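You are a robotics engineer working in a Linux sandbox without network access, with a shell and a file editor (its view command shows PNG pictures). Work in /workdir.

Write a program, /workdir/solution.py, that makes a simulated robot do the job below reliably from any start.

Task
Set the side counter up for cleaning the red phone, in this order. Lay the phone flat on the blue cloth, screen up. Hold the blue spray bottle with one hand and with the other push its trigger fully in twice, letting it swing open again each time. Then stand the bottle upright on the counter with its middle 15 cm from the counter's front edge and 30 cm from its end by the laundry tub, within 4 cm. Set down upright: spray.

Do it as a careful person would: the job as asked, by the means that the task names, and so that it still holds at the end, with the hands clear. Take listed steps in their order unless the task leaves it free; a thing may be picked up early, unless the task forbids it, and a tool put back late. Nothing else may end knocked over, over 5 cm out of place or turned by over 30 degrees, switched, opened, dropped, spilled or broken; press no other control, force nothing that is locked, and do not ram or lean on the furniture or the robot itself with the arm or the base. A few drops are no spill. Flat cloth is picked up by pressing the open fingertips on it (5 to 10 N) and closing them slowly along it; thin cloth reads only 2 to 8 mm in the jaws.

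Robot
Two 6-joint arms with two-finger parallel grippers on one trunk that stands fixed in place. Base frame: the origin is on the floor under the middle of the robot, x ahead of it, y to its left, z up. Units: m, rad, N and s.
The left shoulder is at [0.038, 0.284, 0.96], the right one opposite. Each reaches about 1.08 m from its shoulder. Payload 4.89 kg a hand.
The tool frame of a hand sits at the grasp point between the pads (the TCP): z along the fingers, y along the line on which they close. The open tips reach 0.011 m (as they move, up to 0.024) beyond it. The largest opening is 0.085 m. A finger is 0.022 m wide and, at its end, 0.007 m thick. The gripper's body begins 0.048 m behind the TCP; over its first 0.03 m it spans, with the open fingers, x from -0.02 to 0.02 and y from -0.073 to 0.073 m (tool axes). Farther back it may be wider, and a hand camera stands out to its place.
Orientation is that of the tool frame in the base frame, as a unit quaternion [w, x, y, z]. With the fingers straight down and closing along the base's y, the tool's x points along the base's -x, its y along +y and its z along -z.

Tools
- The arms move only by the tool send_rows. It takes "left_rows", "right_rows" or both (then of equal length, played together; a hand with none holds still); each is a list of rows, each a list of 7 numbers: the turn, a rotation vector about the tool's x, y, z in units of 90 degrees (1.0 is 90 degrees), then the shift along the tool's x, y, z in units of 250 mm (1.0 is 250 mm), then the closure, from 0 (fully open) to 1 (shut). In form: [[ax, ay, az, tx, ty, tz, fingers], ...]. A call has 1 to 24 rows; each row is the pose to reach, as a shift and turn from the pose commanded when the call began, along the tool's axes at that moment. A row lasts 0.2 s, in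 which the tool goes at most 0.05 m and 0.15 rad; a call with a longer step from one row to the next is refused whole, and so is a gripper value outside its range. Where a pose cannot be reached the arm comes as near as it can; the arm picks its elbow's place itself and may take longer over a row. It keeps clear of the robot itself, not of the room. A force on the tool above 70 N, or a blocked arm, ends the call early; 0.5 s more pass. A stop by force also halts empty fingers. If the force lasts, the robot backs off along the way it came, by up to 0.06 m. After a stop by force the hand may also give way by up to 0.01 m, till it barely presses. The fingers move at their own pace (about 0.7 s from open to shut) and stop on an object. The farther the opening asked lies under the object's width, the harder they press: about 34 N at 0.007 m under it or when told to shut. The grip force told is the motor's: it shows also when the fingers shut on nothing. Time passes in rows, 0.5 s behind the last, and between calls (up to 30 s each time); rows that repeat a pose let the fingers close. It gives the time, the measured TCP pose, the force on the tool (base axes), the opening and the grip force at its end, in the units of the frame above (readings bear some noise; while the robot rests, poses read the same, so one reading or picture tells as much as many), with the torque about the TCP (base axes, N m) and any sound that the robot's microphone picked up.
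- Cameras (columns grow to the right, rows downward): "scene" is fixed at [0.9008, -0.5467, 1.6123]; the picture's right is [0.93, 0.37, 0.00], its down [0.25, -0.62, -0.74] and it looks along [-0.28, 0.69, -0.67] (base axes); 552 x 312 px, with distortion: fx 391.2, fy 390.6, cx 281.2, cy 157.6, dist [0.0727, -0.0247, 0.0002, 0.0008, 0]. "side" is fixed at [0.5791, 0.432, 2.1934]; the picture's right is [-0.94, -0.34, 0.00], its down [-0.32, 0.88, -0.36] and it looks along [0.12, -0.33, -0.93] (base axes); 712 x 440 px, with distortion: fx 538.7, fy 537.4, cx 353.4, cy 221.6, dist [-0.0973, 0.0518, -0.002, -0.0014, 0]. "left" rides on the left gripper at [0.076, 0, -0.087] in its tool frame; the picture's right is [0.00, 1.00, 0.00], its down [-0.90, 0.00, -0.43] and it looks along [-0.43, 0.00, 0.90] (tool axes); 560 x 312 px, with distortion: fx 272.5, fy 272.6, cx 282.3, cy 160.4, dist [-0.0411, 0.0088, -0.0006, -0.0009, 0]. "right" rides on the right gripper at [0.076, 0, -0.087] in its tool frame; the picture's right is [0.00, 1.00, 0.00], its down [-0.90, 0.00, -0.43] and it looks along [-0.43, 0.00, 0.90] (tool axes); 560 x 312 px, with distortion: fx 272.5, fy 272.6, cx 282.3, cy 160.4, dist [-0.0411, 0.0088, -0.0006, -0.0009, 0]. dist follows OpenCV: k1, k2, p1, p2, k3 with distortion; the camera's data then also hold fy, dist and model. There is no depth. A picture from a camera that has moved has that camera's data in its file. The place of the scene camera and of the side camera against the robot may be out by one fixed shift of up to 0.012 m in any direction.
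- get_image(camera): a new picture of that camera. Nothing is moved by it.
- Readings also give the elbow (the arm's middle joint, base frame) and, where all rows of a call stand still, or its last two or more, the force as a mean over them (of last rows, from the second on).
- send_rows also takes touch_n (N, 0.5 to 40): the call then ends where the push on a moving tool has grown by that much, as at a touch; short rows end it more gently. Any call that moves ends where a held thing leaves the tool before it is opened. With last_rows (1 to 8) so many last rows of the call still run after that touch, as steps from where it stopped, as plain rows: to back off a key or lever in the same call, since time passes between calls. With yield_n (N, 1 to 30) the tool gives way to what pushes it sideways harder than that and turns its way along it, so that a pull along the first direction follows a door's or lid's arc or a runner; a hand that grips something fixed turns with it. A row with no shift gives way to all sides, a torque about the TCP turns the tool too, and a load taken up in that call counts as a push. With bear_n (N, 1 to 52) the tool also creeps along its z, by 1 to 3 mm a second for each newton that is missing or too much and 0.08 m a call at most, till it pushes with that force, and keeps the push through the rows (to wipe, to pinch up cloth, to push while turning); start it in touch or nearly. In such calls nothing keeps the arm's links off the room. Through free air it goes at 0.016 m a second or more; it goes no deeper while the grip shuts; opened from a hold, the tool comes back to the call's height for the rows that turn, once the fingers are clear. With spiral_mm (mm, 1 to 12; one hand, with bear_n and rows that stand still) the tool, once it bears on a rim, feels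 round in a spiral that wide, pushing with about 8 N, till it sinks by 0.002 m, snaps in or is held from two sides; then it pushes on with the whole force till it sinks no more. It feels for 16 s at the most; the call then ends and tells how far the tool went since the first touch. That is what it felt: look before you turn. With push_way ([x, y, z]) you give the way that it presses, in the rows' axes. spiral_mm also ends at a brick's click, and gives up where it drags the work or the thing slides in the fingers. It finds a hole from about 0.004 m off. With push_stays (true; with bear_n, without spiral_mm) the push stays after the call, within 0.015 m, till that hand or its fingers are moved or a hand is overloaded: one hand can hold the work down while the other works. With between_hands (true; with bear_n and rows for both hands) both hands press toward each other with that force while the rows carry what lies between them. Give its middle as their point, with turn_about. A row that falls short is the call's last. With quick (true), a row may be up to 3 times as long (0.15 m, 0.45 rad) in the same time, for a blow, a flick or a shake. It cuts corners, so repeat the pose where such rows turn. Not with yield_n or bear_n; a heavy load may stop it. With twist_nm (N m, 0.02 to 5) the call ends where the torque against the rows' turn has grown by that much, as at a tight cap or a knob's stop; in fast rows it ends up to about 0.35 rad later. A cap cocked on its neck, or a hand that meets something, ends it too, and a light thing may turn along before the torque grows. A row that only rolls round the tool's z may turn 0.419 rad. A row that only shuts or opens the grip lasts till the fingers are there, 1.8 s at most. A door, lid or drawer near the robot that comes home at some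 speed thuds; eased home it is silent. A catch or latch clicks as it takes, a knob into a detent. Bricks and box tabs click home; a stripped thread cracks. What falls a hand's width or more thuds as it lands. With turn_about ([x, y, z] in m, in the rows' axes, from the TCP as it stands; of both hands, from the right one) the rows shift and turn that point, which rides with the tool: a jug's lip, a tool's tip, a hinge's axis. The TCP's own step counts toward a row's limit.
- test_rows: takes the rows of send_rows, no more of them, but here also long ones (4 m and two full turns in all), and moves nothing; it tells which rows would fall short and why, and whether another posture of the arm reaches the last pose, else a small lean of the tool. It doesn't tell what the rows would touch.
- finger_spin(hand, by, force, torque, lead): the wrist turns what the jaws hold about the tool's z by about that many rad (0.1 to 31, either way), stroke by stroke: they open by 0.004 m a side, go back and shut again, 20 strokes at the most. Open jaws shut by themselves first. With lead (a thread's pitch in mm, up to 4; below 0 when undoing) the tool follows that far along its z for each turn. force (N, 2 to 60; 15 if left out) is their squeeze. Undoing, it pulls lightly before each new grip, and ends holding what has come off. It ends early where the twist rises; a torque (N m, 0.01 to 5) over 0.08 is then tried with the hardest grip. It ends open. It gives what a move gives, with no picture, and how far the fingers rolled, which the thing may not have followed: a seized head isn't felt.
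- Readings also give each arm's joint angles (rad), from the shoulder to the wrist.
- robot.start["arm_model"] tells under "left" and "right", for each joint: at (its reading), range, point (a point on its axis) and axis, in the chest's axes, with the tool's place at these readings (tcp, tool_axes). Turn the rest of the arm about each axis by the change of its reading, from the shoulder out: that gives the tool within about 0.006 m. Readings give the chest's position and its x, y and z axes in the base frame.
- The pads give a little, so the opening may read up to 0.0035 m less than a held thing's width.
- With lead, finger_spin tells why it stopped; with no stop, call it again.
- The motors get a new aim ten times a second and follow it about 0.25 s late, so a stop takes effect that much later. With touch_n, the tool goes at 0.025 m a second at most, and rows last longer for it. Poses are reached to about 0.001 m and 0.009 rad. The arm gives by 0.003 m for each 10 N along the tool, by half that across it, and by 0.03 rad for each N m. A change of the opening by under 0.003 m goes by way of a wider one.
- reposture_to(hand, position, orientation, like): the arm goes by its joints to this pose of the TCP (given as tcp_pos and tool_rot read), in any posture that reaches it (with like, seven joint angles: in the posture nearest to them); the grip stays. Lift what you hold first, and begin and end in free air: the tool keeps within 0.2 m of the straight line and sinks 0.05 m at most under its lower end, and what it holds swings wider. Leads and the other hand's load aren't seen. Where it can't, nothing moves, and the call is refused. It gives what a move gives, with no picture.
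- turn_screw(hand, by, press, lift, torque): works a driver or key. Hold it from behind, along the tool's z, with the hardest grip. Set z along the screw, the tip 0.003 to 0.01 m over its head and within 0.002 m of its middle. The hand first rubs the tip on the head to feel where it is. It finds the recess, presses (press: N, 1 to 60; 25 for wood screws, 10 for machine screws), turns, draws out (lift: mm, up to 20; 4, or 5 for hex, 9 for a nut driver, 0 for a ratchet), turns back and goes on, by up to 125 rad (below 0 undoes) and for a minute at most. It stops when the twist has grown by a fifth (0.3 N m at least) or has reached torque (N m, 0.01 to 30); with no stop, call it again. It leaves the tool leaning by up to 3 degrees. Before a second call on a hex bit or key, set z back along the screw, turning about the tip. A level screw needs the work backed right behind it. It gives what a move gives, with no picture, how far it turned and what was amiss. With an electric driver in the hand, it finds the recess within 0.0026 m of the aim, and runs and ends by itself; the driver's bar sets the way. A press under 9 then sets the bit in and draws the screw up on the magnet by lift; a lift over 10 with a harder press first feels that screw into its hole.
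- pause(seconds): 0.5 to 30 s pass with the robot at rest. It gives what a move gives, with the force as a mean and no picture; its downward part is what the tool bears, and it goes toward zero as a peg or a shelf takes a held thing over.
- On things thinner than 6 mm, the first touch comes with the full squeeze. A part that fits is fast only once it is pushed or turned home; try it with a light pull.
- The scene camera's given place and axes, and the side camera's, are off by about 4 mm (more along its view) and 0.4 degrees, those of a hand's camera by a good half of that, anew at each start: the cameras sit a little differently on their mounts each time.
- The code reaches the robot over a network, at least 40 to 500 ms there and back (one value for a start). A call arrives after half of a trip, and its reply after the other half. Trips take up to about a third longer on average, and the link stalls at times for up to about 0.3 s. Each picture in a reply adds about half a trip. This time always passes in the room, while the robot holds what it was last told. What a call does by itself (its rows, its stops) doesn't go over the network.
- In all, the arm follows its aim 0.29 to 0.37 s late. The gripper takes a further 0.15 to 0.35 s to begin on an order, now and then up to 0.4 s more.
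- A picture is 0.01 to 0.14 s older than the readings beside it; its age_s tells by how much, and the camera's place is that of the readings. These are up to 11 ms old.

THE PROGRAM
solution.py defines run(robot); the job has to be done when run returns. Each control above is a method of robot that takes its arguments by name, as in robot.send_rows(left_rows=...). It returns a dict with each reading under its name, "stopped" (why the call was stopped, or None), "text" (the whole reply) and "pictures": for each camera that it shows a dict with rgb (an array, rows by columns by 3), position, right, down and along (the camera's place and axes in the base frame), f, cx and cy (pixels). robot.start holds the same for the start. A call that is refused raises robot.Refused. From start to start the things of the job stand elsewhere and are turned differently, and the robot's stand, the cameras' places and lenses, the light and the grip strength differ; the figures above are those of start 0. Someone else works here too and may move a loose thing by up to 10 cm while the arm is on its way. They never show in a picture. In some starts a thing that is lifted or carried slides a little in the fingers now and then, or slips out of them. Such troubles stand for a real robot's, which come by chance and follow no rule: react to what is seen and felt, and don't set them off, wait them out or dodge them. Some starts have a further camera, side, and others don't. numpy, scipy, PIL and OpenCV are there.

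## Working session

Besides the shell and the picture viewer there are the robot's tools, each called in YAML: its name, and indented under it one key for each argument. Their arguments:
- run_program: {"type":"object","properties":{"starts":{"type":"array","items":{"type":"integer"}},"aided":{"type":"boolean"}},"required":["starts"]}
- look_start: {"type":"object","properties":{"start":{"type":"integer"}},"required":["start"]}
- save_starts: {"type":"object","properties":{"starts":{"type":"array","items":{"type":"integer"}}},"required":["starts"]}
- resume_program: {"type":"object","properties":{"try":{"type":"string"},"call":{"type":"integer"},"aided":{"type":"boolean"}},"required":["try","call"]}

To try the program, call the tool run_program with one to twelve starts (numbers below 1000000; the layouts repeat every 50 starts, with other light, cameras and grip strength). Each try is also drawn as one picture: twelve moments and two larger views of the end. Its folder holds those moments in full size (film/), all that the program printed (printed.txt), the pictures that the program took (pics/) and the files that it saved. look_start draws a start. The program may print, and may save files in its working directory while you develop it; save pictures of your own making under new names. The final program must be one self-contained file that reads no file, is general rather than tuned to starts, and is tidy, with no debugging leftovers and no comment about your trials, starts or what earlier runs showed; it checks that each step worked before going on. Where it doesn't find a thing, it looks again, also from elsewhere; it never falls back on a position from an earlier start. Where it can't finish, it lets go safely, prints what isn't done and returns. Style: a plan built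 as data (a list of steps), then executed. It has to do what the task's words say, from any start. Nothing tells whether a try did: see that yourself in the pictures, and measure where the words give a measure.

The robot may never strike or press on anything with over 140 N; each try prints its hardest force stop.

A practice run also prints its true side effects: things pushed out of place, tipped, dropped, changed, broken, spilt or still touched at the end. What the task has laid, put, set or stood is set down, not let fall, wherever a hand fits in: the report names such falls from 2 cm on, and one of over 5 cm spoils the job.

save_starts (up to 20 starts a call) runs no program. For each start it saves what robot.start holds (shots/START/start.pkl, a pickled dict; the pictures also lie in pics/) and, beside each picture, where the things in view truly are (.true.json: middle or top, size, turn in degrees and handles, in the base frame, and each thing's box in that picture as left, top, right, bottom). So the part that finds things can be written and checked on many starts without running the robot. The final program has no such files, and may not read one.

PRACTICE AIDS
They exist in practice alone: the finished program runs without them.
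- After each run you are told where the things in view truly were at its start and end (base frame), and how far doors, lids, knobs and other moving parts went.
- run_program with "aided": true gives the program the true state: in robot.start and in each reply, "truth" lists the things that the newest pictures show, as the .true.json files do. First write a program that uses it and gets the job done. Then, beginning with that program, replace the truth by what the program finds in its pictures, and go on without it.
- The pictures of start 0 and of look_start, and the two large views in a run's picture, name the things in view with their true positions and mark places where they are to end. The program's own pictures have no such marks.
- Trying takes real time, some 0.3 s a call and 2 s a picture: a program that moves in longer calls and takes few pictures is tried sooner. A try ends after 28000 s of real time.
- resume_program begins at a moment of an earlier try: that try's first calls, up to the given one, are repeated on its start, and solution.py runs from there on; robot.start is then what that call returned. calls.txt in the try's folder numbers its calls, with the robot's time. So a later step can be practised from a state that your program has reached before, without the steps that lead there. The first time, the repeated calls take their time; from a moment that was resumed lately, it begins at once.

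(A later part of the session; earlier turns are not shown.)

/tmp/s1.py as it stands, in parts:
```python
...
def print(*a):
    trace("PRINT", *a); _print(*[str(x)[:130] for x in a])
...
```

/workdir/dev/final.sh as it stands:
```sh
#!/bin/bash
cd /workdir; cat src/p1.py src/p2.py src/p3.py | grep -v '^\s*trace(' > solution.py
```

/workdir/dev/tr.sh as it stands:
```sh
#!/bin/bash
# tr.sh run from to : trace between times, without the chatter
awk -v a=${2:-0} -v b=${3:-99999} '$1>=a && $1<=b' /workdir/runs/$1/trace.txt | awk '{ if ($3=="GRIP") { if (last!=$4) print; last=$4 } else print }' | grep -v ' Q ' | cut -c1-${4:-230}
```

run_program:
  starts: [205,56]
  aided: true

```text
start 205: the program ran to its end; ended at 376 s after 206 calls; force stops 0; side effects: none; picture: runs/024_start205/film.png
truly, at the start (base frame, m): red phone middle [0.886, 0.116, 0.9], turned 90.0 degrees; screen cloth middle [0.722, -0.166, 0.897]; alcohol spray middle [0.99, 0.012, 1.008], turned 90.0 degrees; alcohol spray trigger middle [0.99, -0.019, 1.076], turned to -0.0 degrees (shut 0.0, open 20.0); side counter top [0.78, 0.13, 0.896], turned 0.0 degrees; antistatic brush middle [0.7, -0.42, 0.903], turned 20.0 degrees; measuring jug middle [0.93, 0.42, 0.968], turned 90.0 degrees
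truly, at the end (base frame, m): red phone middle [0.724, -0.166, 0.901], turned 81.0 degrees; screen cloth middle [0.722, -0.166, 0.897]; alcohol spray middle [0.754, 0.202, 1.008], turned 118.0 degrees; alcohol spray trigger middle [0.768, 0.175, 1.076], turned to -0.0 degrees (shut 0.0, open 20.0); side counter top [0.78, 0.13, 0.896], turned 0.0 degrees
truly, parts that move: alcohol spray trigger turns from 0 (shut) to 20 (open) degrees: -0 at the start, -0 to 20 on the way, -0 at the end; third third parts cabinet drawer slides from 0 (shut) to 125 (open) mm: 0 at the start, 0 to 0 on the way, 0 at the end; third second parts cabinet drawer slides from 0 (shut) to 125 (open) mm: 0 at the start, 0 to 0 on the way, 0 at the end; supply cupboard drawer slides from 0 (shut) to 475 (open) mm: 0 at the start, 0 to 0 on the way, 0 at the end; bottom third parts cabinet drawer slides from 0 (shut) to 125 (open) mm: 0 at the start, 0 to 0 on the way, 0 at the end; bottom second parts cabinet drawer slides from 0 (shut) to 125 (open) mm: 0 at the start, 0 to 0 on the way, 0 at the end; second third parts cabinet drawer slides from 0 (shut) to 125 (open) mm: 0 at the start, 0 to 0 on the way, 0 at the end; second second parts cabinet drawer slides from 0 (shut) to 125 (open) mm: 0 at the start, 0 to 0 on the way, 0 at the end
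stand the bottle in its place: stopped in row 8 (left hand): the force on the tool changed by as much as was asked; the commanded 
The job is done.

start 56: the program ran to its end; ended at 290 s after 160 calls; force stops 0; side effects: none; picture: runs/024_start56/film.png
truly, at the start (base frame, m): red phone middle [0.759, 0.086, 0.9], turned -22.0 degrees; screen cloth middle [0.722, -0.166, 0.897]; alcohol spray middle [0.891, 0.04, 1.008], turned -134.0 degrees; alcohol spray trigger middle [0.912, 0.062, 1.076], turned to -0.0 degrees (shut 0.0, open 20.0); side counter top [0.78, 0.13, 0.896], turned 0.0 degrees; antistatic brush middle [0.7, -0.42, 0.903], turned 20.0 degrees
truly, at the end (base frame, m): red phone middle [0.719, -0.17, 0.901], turned 6.0 degrees; screen cloth middle [0.722, -0.166, 0.896]; alcohol spray middle [0.754, 0.205, 1.008], turned -137.0 degrees; alcohol spray trigger middle [0.777, 0.226, 1.076], turned to -0.0 degrees (shut 0.0, open 20.0); side counter top [0.78, 0.13, 0.896], turned 0.0 degrees
truly, parts that move: alcohol spray trigger turns from 0 (shut) to 20 (open) degrees: -0 at the start, -0 to 20 on the way, -0 at the end; supply cupboard drawer slides from 0 (shut) to 475 (open) mm: 0 at the start, 0 to 0 on the way, 0 at the end; third third parts cabinet drawer slides from 0 (shut) to 125 (open) mm: 0 at the start, 0 to 0 on the way, 0 at the end; third second parts cabinet drawer slides from 0 (shut) to 125 (open) mm: 0 at the start, 0 to 0 on the way, 0 at the end; bottom third parts cabinet drawer slides from 0 (shut) to 125 (open) mm: 0 at the start, 0 to 0 on the way, 0 at the end; bottom second parts cabinet drawer slides from 0 (shut) to 125 (open) mm: 0 at the start, 0 to 0 on the way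, 0 at the end; second third parts cabinet drawer slides from 0 (shut) to 125 (open) mm: 0 at the start, 0 to 0 on the way, 0 at the end; second second parts cabinet drawer slides from 0 (shut) to 125 (open) mm: 0 at the start, 0 to 0 on the way, 0 at the end
The job is done.
```

```bash
cd /workdir; dev/tr.sh 024_start205 250 380 260 | grep -v -E "SIGHT|OPEN|PUSH" | tail -45; grep -n PRINT runs/024_start205/trace.txt | cut -c1-200
```

```text
252.0 #33 GRIP 0.0326
280.2 #34 TRIGGER 20.0
287.5 #35 LOAD 5.6
322.3 #36 TRIGGER 20.0
337.6 #37 STEP stand the bottle in its place
347.0 #37 PRINT stand the bottle in its place: stopped in row 8 (left hand): the force on the tool changed by as much as was asked; the commanded pose now lies on the row's line, as far along as the tool got
354.3 #39 DOWN True -0.002967314954377298 None
358.8 #41 FOUND bottle [ 0.749  0.213  0.896 -1.076  0.   ] T [ 0.75   0.21   0.896 -1.082 -0.   ]; phone [ 0.723 -0.164  0.896 -0.157  0.   ] T [ 0.724 -0.166  0.897  2.985  0.   ]; cloth [ 0.722 -0.164  0.896 -1.466  0.   ] T [ 0.722 -0.166  0.897];
358.8 #41 STEP look the counter over, hands clear
375.4 #45 FOUND bottle [ 0.748  0.211  0.897 -1.073  0.   ] T [ 0.75   0.21   0.896 -1.082 -0.   ]; phone [ 0.723 -0.163  0.896 -0.157  0.   ] T [ 0.724 -0.166  0.897  2.985  0.   ]; cloth [ 0.721 -0.164  0.896 -1.466  0.   ] T [ 0.722 -0.166  0.897];
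375.4 #45 PRINT The job is done.
156:347.0 #37 PRINT stand the bottle in its place: stopped in row 8 (left hand): the force on the tool changed by as much as was asked; the commanded pose now lies on the row's line, as far along as t
171:375.4 #45 PRINT The job is done.
```

```bash
cd /workdir; sed -n 148,166p runs/024_start205/trace.txt | cut -c1-250; tail -32 runs/024_start205/calls.txt | cut -c1-220
```

```text
322.3 #36 TRIGGER 20.0
322.3 #36 PUSH [ 0.   0.   1.3  1.4  5.   6.3  7.7  8.   9.6  8.5 10.   9.9 12.  15.2 19.4] [ -inf  -inf -68.9 -67.3 -67.2 -65.1 -62.7 -60.4 -58.6 -56.6 -55.1 -53.7 -53.6 -53.4 -53.3] 
326.7 #37 Q ('bottle', 0.99, 0.99, 15712, 5372)
326.7 #37 SIGHT [ 0.803  0.052  0.926 -1.273  0.   ] tilt 0.4 | T [ 0.802  0.053  0.927 -1.309 -0.   ]
326.7 #37 OPEN [np.float32(26759.543), np.float32(25206.502)]
337.6 #37 STEP stand the bottle in its place
340.4 #37 GRIP 0.0326
343.8 #37 GRIP 0.0326
347.0 #37 PRINT stand the bottle in its place: stopped in row 8 (left hand): the force on the tool changed by as much as was asked; the commanded pose now lies on the row's line, as far along as the tool got
349.2 #39 Q ('bottle', 0.95, 0.5, 7789, 1720)
349.2 #39 SIGHT [ 0.75   0.211  0.893 -1.09   0.002] tilt 0.8 | T [ 0.749  0.212  0.897 -1.082 -0.   ]
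354.3 #39 DOWN True -0.002967314954377298 None
358.8 #41 Q ('bottle', 0.93, 0.76, 3503, 743)
358.8 #41 Q ('bottle', 0.56, -1.0, 2890, 404)
358.8 #41 Q ('phone', 0.88, 0.83)
358.8 #41 Q ('cloth', 0.9, 0.58)
358.8 #41 FOUND bottle [ 0.749  0.213  0.896 -1.076  0.   ] T [ 0.75   0.21   0.896 -1.082 -0.   ]; phone [ 0.723 -0.164  0.896 -0.157  0.   ] T [ 0.724 -0.166  0.897  2.985  0.   ]; cloth [ 0.722 -0.164  0.896 -1.466  0.   ] T [ 0.722 -0.166  0.897]
358.8 #41 STEP look the counter over, hands clear
375.4 #45 Q ('bottle', 0.91, 0.81, 3285, 2857)
175 319.9 s pause
176 320.9 s send_rows
177 322.3 s pause
178 322.5 s get_image
179 325.0 s send_rows
180 326.7 s send_rows
181 326.9 s get_image
182 330.5 s send_rows
183 331.5 s send_rows
184 335.6 s send_rows
185 337.6 s send_rows
186 340.4 s send_rows
187 343.8 s send_rows
188 347.0 s send_rows
189 349.2 s pause
190 349.4 s get_image
191 349.8 s get_image
192 352.6 s send_rows
193 354.3 s pause
194 356.2 s send_rows
195 358.8 s send_rows
196 359.1 s get_image
197 359.4 s get_image
198 365.6 s send_rows
199 367.7 s send_rows
200 367.9 s get_image
201 370.3 s send_rows
202 370.4 s get_image
203 372.8 s send_rows
204 373.0 s get_image
205 375.4 s send_rows
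206 375.6 s get_image
```

```bash
cd /workdir; dev/final.sh; python -m py_compile solution.py && echo compiled; awk 'length>120' solution.py | wc -l; grep -n -E "trace|pickle|truth" solution.py; cp solution.py dev/solution_025.py; md5sum solution.py
```

```text
compiled
0
9a262363844f7eda0ffd14cb9f3cd512  solution.py
```

run_program:
  starts: [30,31,32,33,34,35,36,37,38,39]

```text
start 30: the program ran to its end; ended at 240 s after 156 calls; force stops 0; side effects: none; picture: runs/025_start30/film.png
truly, at the start (base frame, m): red phone middle [0.779, 0.172, 0.9], turned 2.0 degrees; screen cloth middle [0.722, -0.116, 0.897]; alcohol spray middle [0.904, 0.108, 1.008], turned 166.0 degrees; alcohol spray trigger middle [0.934, 0.1, 1.076], turned to -0.0 degrees (shut 0.0, open 20.0); side counter top [0.78, 0.18, 0.896], turned 0.0 degrees; measuring jug middle [0.833, 0.47, 0.968], turned 90.0 degrees; antistatic brush middle [0.7, -0.37, 0.903], turned 20.0 degrees; supply cupboard drawer middle [0.826, 0.302, 0.78], slid to 0.0 (shut 0.0, open 0.475)
truly, at the end (base frame, m): red phone middle [0.723, -0.115, 0.901], turned 7.0 degrees; screen cloth middle [0.722, -0.116, 0.896]; alcohol spray middle [0.758, 0.259, 1.008], turned 149.0 degrees; alcohol spray trigger middle [0.784, 0.243, 1.076], turned to -0.0 degrees (shut 0.0, open 20.0); side counter top [0.78, 0.18, 0.896], turned 0.0 degrees
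truly, parts that move: alcohol spray trigger turns from 0 (shut) to 20 (open) degrees: -0 at the start, -0 to 20 on the way, -0 at the end; supply cupboard drawer slides from 0 (shut) to 475 (open) mm: 0 at the start, 0 to 0 on the way, 0 at the end; third second parts cabinet drawer slides from 0 (shut) to 125 (open) mm: 0 at the start, 0 to 0 on the way, 0 at the end; bottom second parts cabinet drawer slides from 0 (shut) to 125 (open) mm: 0 at the start, 0 to 0 on the way, 0 at the end; third third parts cabinet drawer slides from 0 (shut) to 125 (open) mm: 0 at the start, 0 to 0 on the way, 0 at the end; second second parts cabinet drawer slides from 0 (shut) to 125 (open) mm: 0 at the start, 0 to 0 on the way, 0 at the end; bottom third parts cabinet drawer slides from 0 (shut) to 125 (open) mm: 0 at the start, 0 to 0 on the way, 0 at the end; second third parts cabinet drawer slides from 0 (shut) to 125 (open) mm: 0 at the start, 0 to 0 on the way, 0 at the end
The job is done.

start 31: the program ran to its end; ended at 448 s after 259 calls; force stops 0; side effects: none; picture: runs/025_start31/film.png
truly, at the start (base frame, m): red phone middle [0.738, 0.206, 0.9], turned -140.0 degrees; screen cloth middle [0.722, -0.166, 0.897]; alcohol spray middle [0.903, 0.133, 1.008], turned 77.0 degrees; alcohol spray trigger middle [0.896, 0.103, 1.076], turned to -0.0 degrees (shut 0.0, open 20.0); side counter top [0.78, 0.13, 0.896], turned 0.0 degrees; measuring jug middle [0.715, 0.42, 0.968], turned 90.0 degrees; antistatic brush middle [0.7, -0.42, 0.903], turned 20.0 degrees
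truly, at the end (base frame, m): red phone middle [0.722, -0.165, 0.901], turned -143.0 degrees; screen cloth middle [0.722, -0.166, 0.896]; alcohol spray middle [0.753, 0.209, 1.008], turned 117.0 degrees; alcohol spray trigger middle [0.767, 0.181, 1.076], turned to -0.0 degrees (shut 0.0, open 20.0); side counter top [0.78, 0.13, 0.896], turned 0.0 degrees
truly, parts that move: alcohol spray trigger turns from 0 (shut) to 20 (open) degrees: -0 at the start, -0 to 20 on the way, -0 at the end; supply cupboard drawer slides from 0 (shut) to 475 (open) mm: 0 at the start, 0 to 0 on the way, 0 at the end; third left parts cabinet drawer slides from 0 (shut) to 125 (open) mm: 0 at the start, 0 to 0 on the way, 0 at the end; third second parts cabinet drawer slides from 0 (shut) to 125 (open) mm: 0 at the start, 0 to 0 on the way, 0 at the end; bottom left parts cabinet drawer slides from 0 (shut) to 125 (open) mm: 0 at the start, 0 to 0 on the way, 0 at the end; bottom second parts cabinet drawer slides from 0 (shut) to 125 (open) mm: 0 at the start, 0 to 0 on the way, 0 at the end; second left parts cabinet drawer slides from 0 (shut) to 125 (open) mm: 0 at the start, 0 to 0 on the way, 0 at the end; second second parts cabinet drawer slides from 0 (shut) to 125 (open) mm: 0 at the start, 0 to 0 on the way, 0 at the end
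lay the phone on the cloth: stopped in row 7 (left hand): the held thing left the tool; the commanded pose is now the measured one
hold the bottle: stopped in row 7 (left hand): the force on the tool changed by as much as was asked; the commanded pose now lies on the row's line, as far along as the tool got
The job is done.

start 32: the program ran to its end; ended at 310 s after 183 calls; force stops 0; side effects: none; picture: runs/025_start32/film.png
truly, at the start (base frame, m): red phone middle [0.72, 0.102, 0.9], turned 20.0 degrees; screen cloth middle [0.722, -0.166, 0.897]; alcohol spray middle [0.91, 0.109, 1.008], turned 113.0 degrees; alcohol spray trigger middle [0.922, 0.081, 1.076], turned to -0.0 degrees (shut 0.0, open 20.0); side counter top [0.78, 0.13, 0.896], turned 0.0 degrees; antistatic brush middle [0.7, -0.42, 0.903], turned 20.0 degrees
truly, at the end (base frame, m): red phone middle [0.719, -0.161, 0.901], turned 21.0 degrees; screen cloth middle [0.722, -0.166, 0.896]; alcohol spray middle [0.75, 0.21, 1.008], turned 117.0 degrees; alcohol spray trigger middle [0.764, 0.183, 1.076], turned to -0.0 degrees (shut 0.0, open 20.0); side counter top [0.78, 0.13, 0.896], turned 0.0 degrees
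truly, parts that move: alcohol spray trigger turns from 0 (shut) to 20 (open) degrees: -0 at the start, -0 to 20 on the way, -0 at the end; supply cupboard drawer slides from 0 (shut) to 475 (open) mm: 0 at the start, 0 to 0 on the way, 0 at the end; third third parts cabinet drawer slides from 0 (shut) to 125 (open) mm: 0 at the start, 0 to 0 on the way, 0 at the end; bottom third parts cabinet drawer slides from 0 (shut) to 125 (open) mm: 0 at the start, 0 to 0 on the way, 0 at the end; third second parts cabinet drawer slides from 0 (shut) to 125 (open) mm: 0 at the start, 0 to 0 on the way, 0 at the end; second third parts cabinet drawer slides from 0 (shut) to 125 (open) mm: 0 at the start, 0 to 0 on the way, 0 at the end; bottom second parts cabinet drawer slides from 0 (shut) to 125 (open) mm: 0 at the start, 0 to 0 on the way, 0 at the end; second second parts cabinet drawer slides from 0 (shut) to 125 (open) mm: 0 at the start, 0 to 0 on the way, 0 at the end
lay the phone on the cloth: the phone is not where it was
The job is done.

start 33: the program ran to its end; ended at 364 s after 190 calls; force stops 0; side effects: none; picture: runs/025_start33/film.png
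truly, at the start (base frame, m): red phone middle [0.673, 0.203, 0.9], turned -52.0 degrees; screen cloth middle [0.722, -0.166, 0.897]; alcohol spray middle [0.87, 0.014, 1.008], turned 156.0 degrees; alcohol spray trigger middle [0.898, 0.001, 1.076], turned to -0.0 degrees (shut 0.0, open 20.0); side counter top [0.78, 0.13, 0.896], turned 0.0 degrees
truly, at the end (base frame, m): red phone middle [0.719, -0.169, 0.901], turned -69.0 degrees; screen cloth middle [0.722, -0.166, 0.896]; alcohol spray middle [0.753, 0.211, 1.008], turned 150.0 degrees; alcohol spray trigger middle [0.78, 0.195, 1.076], turned to -0.0 degrees (shut 0.0, open 20.0); side counter top [0.78, 0.13, 0.896], turned 0.0 degrees
truly, parts that move: alcohol spray trigger turns from 0 (shut) to 20 (open) degrees: -0 at the start, -0 to 20 on the way, -0 at the end; supply cupboard drawer slides from 0 (shut) to 475 (open) mm: 0 at the start, 0 to 0 on the way, 0 at the end; third second parts cabinet drawer slides from 0 (shut) to 125 (open) mm: 0 at the start, 0 to 0 on the way, 0 at the end; bottom second parts cabinet drawer slides from 0 (shut) to 125 (open) mm: 0 at the start, 0 to 0 on the way, 0 at the end; bottom left parts cabinet drawer slides from 0 (shut) to 125 (open) mm: 0 at the start, 0 to 0 on the way, 0 at the end; third left parts cabinet drawer slides from 0 (shut) to 125 (open) mm: 0 at the start, 0 to 0 on the way, 0 at the end; bottom third parts cabinet drawer slides from 0 (shut) to 125 (open) mm: 0 at the start, 0 to 0 on the way, 0 at the end; second second parts cabinet drawer slides from 0 (shut) to 125 (open) mm: 0 at the start, 0 to 0 on the way, 0 at the end
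lay the phone on the cloth: stopped in row 9 (right hand): the held thing left the tool; the commanded pose is now the measured one
The job is done.

start 34: the program ran to its end; ended at 526 s after 246 calls; force stops 0; side effects: none; picture: runs/025_start34/film.png
truly, at the start (base frame, m): red phone middle [0.833, 0.163, 0.9], turned -177.0 degrees; screen cloth middle [0.722, -0.216, 0.897]; alcohol spray middle [0.755, -0.021, 1.008], turned -5.0 degrees; alcohol spray trigger middle [0.724, -0.018, 1.076], turned to -0.0 degrees (shut 0.0, open 20.0); side counter top [0.78, 0.08, 0.896], turned 0.0 degrees; antistatic brush middle [0.7, -0.47, 0.903], turned 20.0 degrees
truly, at the end (base frame, m): red phone middle [0.721, -0.217, 0.901], turned -159.0 degrees; screen cloth middle [0.722, -0.216, 0.896]; alcohol spray middle [0.754, 0.162, 1.008], turned -117.0 degrees; alcohol spray trigger middle [0.768, 0.189, 1.076], turned to -0.0 degrees (shut 0.0, open 20.0); side counter top [0.78, 0.08, 0.896], turned 0.0 degrees
truly, parts that move: alcohol spray trigger turns from 0 (shut) to 20 (open) degrees: -0 at the start, -0 to 20 on the way, -0 at the end; top third parts cabinet drawer slides from 0 (shut) to 125 (open) mm: 0 at the start, 0 to 0 on the way, 0 at the end; top right parts cabinet drawer slides from 0 (shut) to 125 (open) mm: 0 at the start, 0 to 0 on the way, 0 at the end; second third parts cabinet drawer slides from 0 (shut) to 125 (open) mm: 0 at the start, 0 to 0 on the way, 0 at the end; second right parts cabinet drawer slides from 0 (shut) to 125 (open) mm: 0 at the start, 0 to 0 on the way, 0 at the end; top second parts cabinet drawer slides from 0 (shut) to 125 (open) mm: 0 at the start, 0 to 0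 on the way, 0 at the end; second second parts cabinet drawer slides from 0 (shut) to 125 (open) mm: 0 at the start, 0 to 0 on the way, 0 at the end; third third parts cabinet drawer slides from 0 (shut) to 125 (open) mm: 0 at the start, 0 to 0 on the way, 0 at the end
The job is done.

start 35: the program ran to its end; ended at 304 s after 162 calls; force stops 0; side effects: none; picture: runs/025_start35/film.png
truly, at the start (base frame, m): red phone middle [0.751, 0.122, 0.9], turned 21.0 degrees; screen cloth middle [0.722, -0.216, 0.897]; alcohol spray middle [0.89, 0.162, 1.008], turned -162.0 degrees; alcohol spray trigger middle [0.919, 0.171, 1.076], turned to -0.0 degrees (shut 0.0, open 20.0); side counter top [0.78, 0.08, 0.896], turned 0.0 degrees; measuring jug middle [0.733, 0.37, 0.968], turned 90.0 degrees; antistatic brush middle [0.7, -0.47, 0.903], turned 20.0 degrees
truly, at the end (base frame, m): red phone middle [0.716, -0.214, 0.901], turned 21.0 degrees; screen cloth middle [0.722, -0.216, 0.896]; alcohol spray middle [0.755, 0.156, 1.008], turned -149.0 degrees; alcohol spray trigger middle [0.782, 0.171, 1.076], turned to -0.0 degrees (shut 0.0, open 20.0); side counter top [0.78, 0.08, 0.896], turned 0.0 degrees
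truly, parts that move: alcohol spray trigger turns from 0 (shut) to 20 (open) degrees: -0 at the start, -0 to 20 on the way, -0 at the end; supply cupboard drawer slides from 0 (shut) to 475 (open) mm: 0 at the start, 0 to 0 on the way, 0 at the end; third second parts cabinet drawer slides from 0 (shut) to 125 (open) mm: 0 at the start, 0 to 0 on the way, 0 at the end; third left parts cabinet drawer slides from 0 (shut) to 125 (open) mm: 0 at the start, 0 to 0 on the way, 0 at the end; bottom second parts cabinet drawer slides from 0 (shut) to 125 (open) mm: 0 at the start, 0 to 0 on the way, 0 at the end; second second parts cabinet drawer slides from 0 (shut) to 125 (open) mm: 0 at the start, 0 to 0 on the way, 0 at the end; bottom left parts cabinet drawer slides from 0 (shut) to 125 (open) mm: 0 at the start, 0 to 0 on the way, 0 at the end; second left parts cabinet drawer slides from 0 (shut) to 125 (open) mm: 0 at the start, 0 to 0 on the way, 0 at the end
The job is done.

start 36: the program ran to its end; ended at 512 s after 274 calls; force stops 0; side effects: none; picture: runs/025_start36/film.png
truly, at the start (base frame, m): red phone middle [0.915, 0.27, 0.9], turned 102.0 degrees; screen cloth middle [0.722, -0.116, 0.897]; alcohol spray middle [0.945, 0.077, 1.008], turned 172.0 degrees; alcohol spray trigger middle [0.976, 0.072, 1.076], turned to -0.0 degrees (shut 0.0, open 20.0); side counter top [0.78, 0.18, 0.896], turned 0.0 degrees; measuring jug middle [0.911, 0.47, 0.968], turned 90.0 degrees
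truly, at the end (base frame, m): red phone middle [0.718, -0.117, 0.901], turned 96.0 degrees; screen cloth middle [0.722, -0.117, 0.897]; alcohol spray middle [0.757, 0.261, 1.008], turned 147.0 degrees; alcohol spray trigger middle [0.782, 0.244, 1.076], turned to -0.0 degrees (shut 0.0, open 20.0); side counter top [0.78, 0.18, 0.896], turned 0.0 degrees
truly, parts that move: alcohol spray trigger turns from 0 (shut) to 20 (open) degrees: -0 at the start, -0 to 20 on the way, -0 at the end; third left parts cabinet drawer slides from 0 (shut) to 125 (open) mm: 0 at the start, 0 to 0 on the way, 0 at the end; third second parts cabinet drawer slides from 0 (shut) to 125 (open) mm: 0 at the start, 0 to 0 on the way, 0 at the end; bottom left parts cabinet drawer slides from 0 (shut) to 125 (open) mm: 0 at the start, 0 to 0 on the way, 0 at the end; bottom second parts cabinet drawer slides from 0 (shut) to 125 (open) mm: 0 at the start, 0 to 0 on the way, 0 at the end; second left parts cabinet drawer slides from 0 (shut) to 125 (open) mm: 0 at the start, 0 to 0 on the way, 0 at the end; second second parts cabinet drawer slides from 0 (shut) to 125 (open) mm: 0 at the start, 0 to 0 on the way, 0 at the end; supply cupboard drawer slides from 0 (shut) to 475 (open) mm: 0 at the start, 0 to 0 on the way, 0 at the end
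lay the phone on the cloth: the phone is not where it was
lay the phone on the cloth: stopped in row 7 (left hand): the held thing left the tool; the commanded pose is now the measured one
The job is done.

start 37: the program ran to its end; ended at 294 s after 172 calls; force stops 0; side effects: none; picture: runs/025_start37/film.png
truly, at the start (base frame, m): red phone middle [0.744, 0.034, 0.9], turned -104.0 degrees; screen cloth middle [0.672, -0.116, 0.897]; alcohol spray middle [0.827, 0.251, 1.008], turned 105.0 degrees; alcohol spray trigger middle [0.835, 0.221, 1.076], turned to -0.0 degrees (shut 0.0, open 20.0); side counter top [0.73, 0.18, 0.896], turned 0.0 degrees; measuring jug middle [0.794, 0.47, 0.968], turned 90.0 degrees; antistatic brush middle [0.65, -0.37, 0.903], turned 20.0 degrees; supply cupboard drawer middle [0.776, 0.302, 0.78], slid to 0.0 (shut 0.0, open 0.475); top stock unit drawer middle [0.776, -0.25, 0.779], slid to 0.0 (shut 0.0, open 0.475)
truly, at the end (base frame, m): red phone middle [0.67, -0.114, 0.901], turned -99.0 degrees; screen cloth middle [0.672, -0.116, 0.897]; alcohol spray middle [0.702, 0.258, 1.008], turned 101.0 degrees; alcohol spray trigger middle [0.708, 0.228, 1.076], turned to -0.0 degrees (shut 0.0, open 20.0); side counter top [0.73, 0.18, 0.896], turned 0.0 degrees
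truly, parts that move: alcohol spray trigger turns from 0 (shut) to 20 (open) degrees: -0 at the start, -0 to 20 on the way, -0 at the end; supply cupboard drawer slides from 0 (shut) to 475 (open) mm: 0 at the start, 0 to 0 on the way, 0 at the end; top stock unit drawer slides from 0 (shut) to 475 (open) mm: 0 at the start, 0 to 0 on the way, 0 at the end; third right parts cabinet drawer slides from 0 (shut) to 125 (open) mm: 0 at the start, 0 to 0 on the way, 0 at the end; bottom right parts cabinet drawer slides from 0 (shut) to 125 (open) mm: 0 at the start, 0 to 0 on the way, 0 at the end; second right parts cabinet drawer slides from 0 (shut) to 125 (open) mm: 0 at the start, 0 to 0 on the way, 0 at the end; third third parts cabinet drawer slides from 0 (shut) to 125 (open) mm: 0 at the start, 0 to 0 on the way, 0 at the end; bottom third parts cabinet drawer slides from 0 (shut) to 125 (open) mm: 0 at the start, 0 to 0 on the way, 0 at the end
lay the phone on the cloth: the phone is not where it was
The job is done.

start 38: the program ran to its end; ended at 331 s after 198 calls; force stops 0; side effects: none; picture: runs/025_start38/film.png
truly, at the start (base frame, m): red phone middle [0.932, -0.052, 0.9], turned -44.0 degrees; screen cloth middle [0.722, -0.216, 0.897]; alcohol spray middle [0.915, 0.193, 1.008], turned -69.0 degrees; alcohol spray trigger middle [0.904, 0.222, 1.076], turned to -0.0 degrees (shut 0.0, open 20.0); side counter top [0.78, 0.08, 0.896], turned 0.0 degrees; measuring jug middle [0.923, 0.37, 0.968], turned 90.0 degrees
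truly, at the end (base frame, m): red phone middle [0.721, -0.213, 0.901], turned -38.0 degrees; screen cloth middle [0.722, -0.216, 0.896]; alcohol spray middle [0.756, 0.162, 1.008], turned -107.0 degrees; alcohol spray trigger middle [0.764, 0.191, 1.076], turned to -0.0 degrees (shut 0.0, open 20.0); side counter top [0.78, 0.08, 0.896], turned 0.0 degrees
truly, parts that move: alcohol spray trigger turns from 0 (shut) to 20 (open) degrees: -0 at the start, -0 to 20 on the way, -0 at the end; third right parts cabinet drawer slides from 0 (shut) to 125 (open) mm: 0 at the start, 0 to 0 on the way, 0 at the end; bottom right parts cabinet drawer slides from 0 (shut) to 125 (open) mm: 0 at the start, 0 to 0 on the way, 0 at the end; second right parts cabinet drawer slides from 0 (shut) to 125 (open) mm: 0 at the start, 0 to 0 on the way, 0 at the end; third third parts cabinet drawer slides from 0 (shut) to 125 (open) mm: 0 at the start, 0 to 0 on the way, 0 at the end; bottom third parts cabinet drawer slides from 0 (shut) to 125 (open) mm: 0 at the start, 0 to 0 on the way, 0 at the end; second third parts cabinet drawer slides from 0 (shut) to 125 (open) mm: 0 at the start, 0 to 0 on the way, 0 at the end; top right parts cabinet drawer slides from 0 (shut) to 125 (open) mm: 0 at the start, 0 to 0 on the way, 0 at the end
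The job is done.

start 39: the program ran to its end; ended at 314 s after 187 calls; force stops 0; side effects: none; picture: runs/025_start39/film.png
truly, at the start (base frame, m): red phone middle [0.748, -0.074, 0.9], turned 111.0 degrees; screen cloth middle [0.722, -0.216, 0.897]; alcohol spray middle [0.838, 0.176, 1.008], turned 45.0 degrees; alcohol spray trigger middle [0.816, 0.154, 1.076], turned to -0.0 degrees (shut 0.0, open 20.0); side counter top [0.78, 0.08, 0.896], turned 0.0 degrees; antistatic brush middle [0.7, -0.47, 0.903], turned 20.0 degrees; measuring jug middle [0.871, 0.37, 0.968], turned 90.0 degrees
truly, at the end (base frame, m): red phone middle [0.72, -0.214, 0.901], turned 111.0 degrees; screen cloth middle [0.722, -0.216, 0.896]; alcohol spray middle [0.753, 0.156, 1.008], turned 117.0 degrees; alcohol spray trigger middle [0.767, 0.129, 1.076], turned to -0.0 degrees (shut 0.0, open 20.0); side counter top [0.78, 0.08, 0.896], turned 0.0 degrees
truly, parts that move: alcohol spray trigger turns from 0 (shut) to 20 (open) degrees: -0 at the start, -0 to 20 on the way, -0 at the end; supply cupboard drawer slides from 0 (shut) to 475 (open) mm: 0 at the start, 0 to 0 on the way, 0 at the end; third right parts cabinet drawer slides from 0 (shut) to 125 (open) mm: 0 at the start, 0 to 0 on the way, 0 at the end; top stock unit drawer slides from 0 (shut) to 475 (open) mm: 0 at the start, 0 to 0 on the way, 0 at the end; bottom right parts cabinet drawer slides from 0 (shut) to 125 (open) mm: 0 at the start, 0 to 0 on the way, 0 at the end; second right parts cabinet drawer slides from 0 (shut) to 125 (open) mm: 0 at the start, 0 to 0 on the way, 0 at the end; third third parts cabinet drawer slides from 0 (shut) to 125 (open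) mm: 0 at the start, 0 to 0 on the way, 0 at the end; bottom third parts cabinet drawer slides from 0 (shut) to 125 (open) mm: 0 at the start, 0 to 0 on the way, 0 at the end
The job is done.
```

```bash
cd /workdir; python - <<'EOF'
import numpy as np
# start: counter top xy, phone end, cloth end, bottle end (middle), bottle yaw
R={30:((.78,.18),(.723,-.115),(.722,-.116),(.758,.259),149),31:((.78,.13),(.722,-.165),(.722,-.166),(.753,.209),117),32:((.78,.13),(.719,-.161),(.722,-.166),(.75,.21),117),
33:((.78,.13),(.719,-.169),(.722,-.166),(.753,.211),150),34:((.78,.08),(.721,-.217),(.722,-.216),(.754,.162),-117),35:((.78,.08),(.716,-.214),(.722,-.216),(.755,.156),-149),
36:((.78,.18),(.718,-.117),(.722,-.117),(.757,.261),147),37:((.73,.18),(.67,-.114),(.672,-.116),(.702,.258),101),38:((.78,.08),(.721,-.213),(.722,-.216),(.756,.162),-107),39:((.78,.08),(.72,-.214),(.722,-.216),(.753,.156),117)}
for s,(c,p,cl,b,y) in R.items():
    goal=np.array(c)+(-0.03,0.08)
    print(s,"bottle off goal mm",round(1000*np.linalg.norm(goal-b)),"phone off cloth middle mm",round(1000*np.linalg.norm(np.subtract(p,cl))))
EOF
cat dev/fake.py
```

```text
30 bottle off goal mm 8 phone off cloth middle mm 1
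31 bottle off goal mm 3 phone off cloth middle mm 1
32 bottle off goal mm 0 phone off cloth middle mm 6
33 bottle off goal mm 3 phone off cloth middle mm 4
34 bottle off goal mm 4 phone off cloth middle mm 1
35 bottle off goal mm 6 phone off cloth middle mm 6
36 bottle off goal mm 7 phone off cloth middle mm 4
37 bottle off goal mm 3 phone off cloth middle mm 3
38 bottle off goal mm 6 phone off cloth middle mm 3
39 bottle off goal mm 5 phone off cloth middle mm 3
"""kinematic dry run of the aided build, on saved or random layouts"""
import sys,json,glob,pickle,time,io,contextlib,importlib.util
import numpy as np
def load(path='solution.py'):
    sp=importlib.util.spec_from_file_location('sol',path); m=importlib.util.module_from_spec(sp); sp.loader.exec_module(m); return m
LAY={20:(2,.78,.051,-40,.894,.192,-17),21:(1,.841,.111,141,.725,-.037,-164),22:(0,.853,.136,112,.885,-.03,34),23:(0,.664,.065,75,.853,-.003,-153),24:(0,.65,.043,-178,.766,.074,-16),
25:(0,.7,.174,-36,.935,.095,-155),26:(0,.73,.09,-86,.94,.183,133),27:(2,.666,.043,-122,.94,.269,173),28:(1,.885,.175,-174,.754,.058,-51),29:(1,.758,-.052,164,.668,.089,13)}
class Fake:
    class Refused(Exception): pass
    def __init__(s,m,n,seed=None):
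        s.m=m; s.start=pickle.load(open(f'shots/{n}/start.pkl','rb')); T={}
        for f in glob.glob(f'shots/{n}/pics/*.true.json'):
            for t in json.load(open(f))['things']: T[t['name']]=t
        s.T=T; s.dy=T['side counter']['top'][1]-0.13
        p=T['red phone']; b=T['alcohol spray']; yaw=np.radians(b['yaw']+180)
        s.P={'phone':m.placed([*p['centre'][:2],0.896,np.radians(p['yaw']+90),0]),'bottle':m.placed([*(np.array(b['centre'])-0.0095*m.heading(yaw))[:2],0.896,yaw,0])}
        if seed is not None:
            r=np.random.default_rng(seed); cl=np.array(T['screen cloth']['centre'][:2])
            while 1:
                a=np.array([r.uniform(0.64,0.95),r.uniform(-0.03,0.28)+s.dy]); c=np.array([r.uniform(0.64,0.99),r.uniform(-0.08,0.28)+s.dy]); ya,yc=r.uniform(-np.pi,np.pi,2)
                if np.linalg.norm(a-c)>0.14 and np.linalg.norm(a-cl)>0.17 and np.linalg.norm(c-cl)>0.118 and c[0]+0.026+0.033*max(np.cos(yc),-0.5*np.cos(yc))<1.017: break
            s.P={'phone':m.placed([*a,0.896,ya,0]),'bottle':m.placed([*c,0.896,yc,0])}
            if seed>=1000:
                s.P['phone']=m.placed([*cl,0.896,ya,0]); C=m.turned([0.6,0.51+s.dy,0.896],0.0)
                blocks=[m.box(C,*k) for k in m.KEEP_OUT[1:]]+[m.box(s.P['phone'],*m.SHAPES['phone'].blocks[0])]
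                while 1:
                    c=np.array([r.uniform(0.68,0.92),r.uniform(-0.05,0.25)+s.dy]); yc=r.uniform(-np.pi,np.pi); sd=r.choice([1,-1])
                    for lean in np.radians(np.arange(20,96,5)):
                        B=m.placed([*c,0.896,yc,sd*lean]); b=m.balls_moved(B,m.SHAPES['bottle'].balls); g=[(m.outside(b[:,:3],k)-b[:,3]).min() for k in blocks]
                        if g[0]<-0.005: break
                    if min(g[1:])>0 and b[:,0].min()>0.6 and lean>0.4: break
                s.P['bottle']=B
        if seed is not None and 500<=seed<1000:
            L=LAY[seed-500]; yaw=np.radians(L[6]+180)
            s.P={'phone':m.placed([*L[1:3],0.896,np.radians(L[3]+90),0]),'bottle':m.placed([*(np.array(L[4:6])-0.0095*m.heading(yaw)[:2]),0.896,yaw,0])}
        if seed is not None and seed>=9000:
            b=[(0.768,-0.133,-1.595,-1.67),(0.92,0.03,0.263,1.65),(0.784,0.014,-1.433,-1.65),(0.909,0.117,0.287,-1.65)][[8,9,14,12].index(n)]; s.P['bottle']=m.placed([*b[:2],0.896,*b[2:]])
        s.P0={k:m.place_of(v).round(3) for k,v in s.P.items()}
        s.hold=None; s.st=dict(s.start); s.arms={h:m.Arm(s.start,h) for h in m.HANDS}; s.start['truth']=s.truth(); s.rows=0; s.picks=[]; s.cl={'left':0,'right':0}
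    def truth(s):
        m=s.m; T=s.T; p=m.place_of(s.P['phone']); T['red phone'].update(centre=list((p[:3]+[0,0,0.004]).round(4)),yaw=round(np.degrees(p[3])-90,1))
        B=s.P['bottle']; T['alcohol spray'].update(centre=list((B@[0.0095,0,0.1122,1])[:3].round(4)),yaw=round(np.degrees(m.place_of(B)[3])+180,1))
        T['alcohol spray trigger'].update(axis=list(B[:3,1]),pivot=list((B@[0.0365,0,0.203,1])[:3]))
        return [dict(t) for t in T.values()]
    def tool(s,h):
        w,x,y,z=s.st[h+'_tool_rot']; return s.m.pose(s.m.Rotation.from_quat([x,y,z,w]).as_matrix(),s.st[h+'_tcp_pos'])
    def send_rows(s,**k):
        m=s.m; s.st['stopped']=None
        for h in m.HANDS:
            if h+'_rows' not in k: continue
            B=s.tool(h); last=np.eye(4); assert len(k[h+'_rows'])<=24
            for r in k[h+'_rows']:
                D=m.pose(m.Rotation.from_rotvec(np.array(r[:3])*np.pi/2).as_matrix(),np.array(r[3:6])*0.25)
                assert np.linalg.norm(D[:3,3]-last[:3,3])<0.05 and np.linalg.norm(m.turn_between(D,last))<0.15,'long row'
                last=D; T=B@D; s.rows+=1; s.st['t']=round(s.st['t']+0.2,1)
                if 'touch_n' in k:
                    low=(T@s.hold[2])[2,3] if s.hold and s.hold[0]==h else m.moved(T,np.array([(x,0,0.011) for x in(-0.011,0.011)]))[:,2].min()
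                    low-=0.018*(s.cl[h]==1 and not s.hold)
                    if low<0.8955: T=m.shifted(T,[0,0,0.896-low]); s.st['stopped']='touch'
                a=s.arms[h]; lo,hi=a.low.copy(),a.high.copy(); a.low=lo-0.08; a.high=hi+0.08; q=a.joints(T); a.low,a.high=lo,hi
                assert np.isfinite(q).all(),'unreachable row'
                x,y,z,w=m.Rotation.from_matrix(T[:3,:3]).as_quat()
                s.st[h+'_tcp_pos']=list(T[:3,3]); s.st[h+'_tool_rot']=[w,x,y,z]; s.st[h+'_joint angles']=list(np.insert(q,2,0))
                if s.hold and s.hold[0]==h: s.P[s.hold[1]]=T@s.hold[2]
                if s.st['stopped']: break
            c=r[6]
            if c!=s.cl[h]:
                s.cl[h]=c; w=0.085*(1-c)
                if s.hold and s.hold[0]==h: s.picks.append('>%.2f,%.2f'%tuple(s.P[s.hold[1]][:2,3]-[0,s.dy])*(s.hold[1]=='bottle')); s.hold=None
                if c==1:
                    for n,pt,ww in(('phone',[0,0,0.015,1],0.073),('bottle',[0,0,0.171,1],0.033),('bottle',[0,0,0.147,1],0.028),('bottle',[0,0,0.207,1],0.024)):
                        if np.linalg.norm((s.P[n]@pt)[:3]-m.backed(T,-0.013*(n!='phone'))[:3,3])<(0.018 if n=='phone' else 0.009):
                            z=(np.linalg.inv(T)@s.P[n])[2,:3]; s.P[n]=s.P[n]@m.turned(np.zeros(3),(np.arctan2(z[1],z[0])-np.pi)*(ww==0.024)); s.hold=(h,n,np.linalg.inv(T)@s.P[n]); w=ww; s.picks.append(f'{h[0]}:{n}{ww*1000:.0f} p{np.degrees(np.arcsin(np.clip(-T[2,2],-1,1))):.0f} h{np.degrees(np.arctan2(z[1],z[0])):.0f}'); break
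                s.st[h+'_grip_width']=w
        return s.out()
    def out(s):
        m=s.m
        for h in m.HANDS:
            F=np.zeros(3)
            if s.hold and s.hold[0]==h and s.P[s.hold[1]][2,3]>0.9: F[2]=-{'phone':1.8,'bottle':5.3}[s.hold[1]]
            if s.hold and s.hold[0]!=h and s.hold[1]=='bottle':
                p=(np.linalg.inv(s.P['bottle'])@s.tool(h))[:3,3]
                if abs(p[1])<0.03 and p[0]<0.06: F=s.P['bottle'][:3,0]*(5+(0.06-p[0])*900)
            s.st[h+'_wrist_force']=list(F)
        return dict(s.st,pictures={},truth=s.truth())
    def get_image(s,camera): return dict(s.out(),pictures={camera:None})
    def pause(s,**k): return s.out()
def stub(m,f):
    """truth in place of vision"""
    notes=[]
    m.trace=lambda *a: notes.append(f'{a[1][0]}{a[2][0]}{a[3]}') if a[0]=='CHOSE' and not (a[1]=='phone' and notes and notes[-1][0]=='p') else None
    m.Eyes.look=lambda s,h:m.namedtuple('P','tool')(s.body.tool(h)); m.Eyes.calibrate=lambda s,p:None
    m.find_counter=lambda p:m.turned([0.6,0.51+f.dy,0.896],0.0)
    def flat(n,near=None):
        if n=='cloth': return np.array([*f.T['screen cloth']['centre'][:2],0.896,0.0,0])
        return m.place_of(f.P['phone'])
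    j=m.Job.__init__
    def made(s,r): j(s,r); s.put_by_hand|={'phone'} if np.linalg.norm(flat('phone')[:2]-flat('cloth')[:2])<0.01 else set()
    m.Job.__init__=made
    dp=m.Job.draw_phone
    def drawn(s,shift): dp(s,shift); f.P['phone']=m.shifted(f.P['phone'],shift); f.picks.append('DRAW')
    m.Job.draw_phone=drawn
    m.find_flat=lambda p,n,c:flat(n); m.find_cloth=lambda p,c,a:flat('cloth'); m.fit_flat=lambda p,n,c,least=0:flat(n)
    m.find_bottle=lambda p,c:m.place_of(f.P['bottle']); m.fit_bottle=lambda p,a,s:f.P['bottle'].copy(); m.bottle_score=lambda p,a,s=0:-s; m.shows_bottle=lambda p,a:True
    return notes
def one(a):
    m=load(a[2]); f=Fake(m,a[0],a[1]); notes=stub(m,f); buf=io.StringIO(); t=time.time()
    try:
        with contextlib.redirect_stdout(buf): m._run(f)
    except Exception as e:
        import traceback; buf.write('crash '+traceback.format_exc().replace('\n',' | ')[-700:])
    bad=list(dict.fromkeys(l for l in buf.getvalue().split('\n') if l and 'is done' not in l))
    return f'{a[0]} {a[1]} {time.time()-t:.0f}s ph {f.P0["phone"][[0,1,3]].round(2)} bo {f.P0["bottle"][[0,1,3,4]].round(2)} {" ".join(f.picks)} | {" ".join(notes)} {bad or ""}'
if __name__=='__main__':
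    from multiprocessing import Pool
    a,b=int(sys.argv[2]),int(sys.argv[3])
    jobs=[(n%20,n if sys.argv[1]=='rand' else None,sys.argv[4] if len(sys.argv)>4 else 'solution.py') for n in range(a,b)]
    if sys.argv[1]=='real': jobs=[((LAY[n][0],500+n) if n in LAY else (n,None))+('solution.py',) for n in range(a,b)]
    if sys.argv[1]=='knock': jobs=[(n,9000,'solution.py') for n in (8,9,14,12)]
    with Pool(2) as p:
        for r in p.imap(one,jobs): print(r,flush=True)
```

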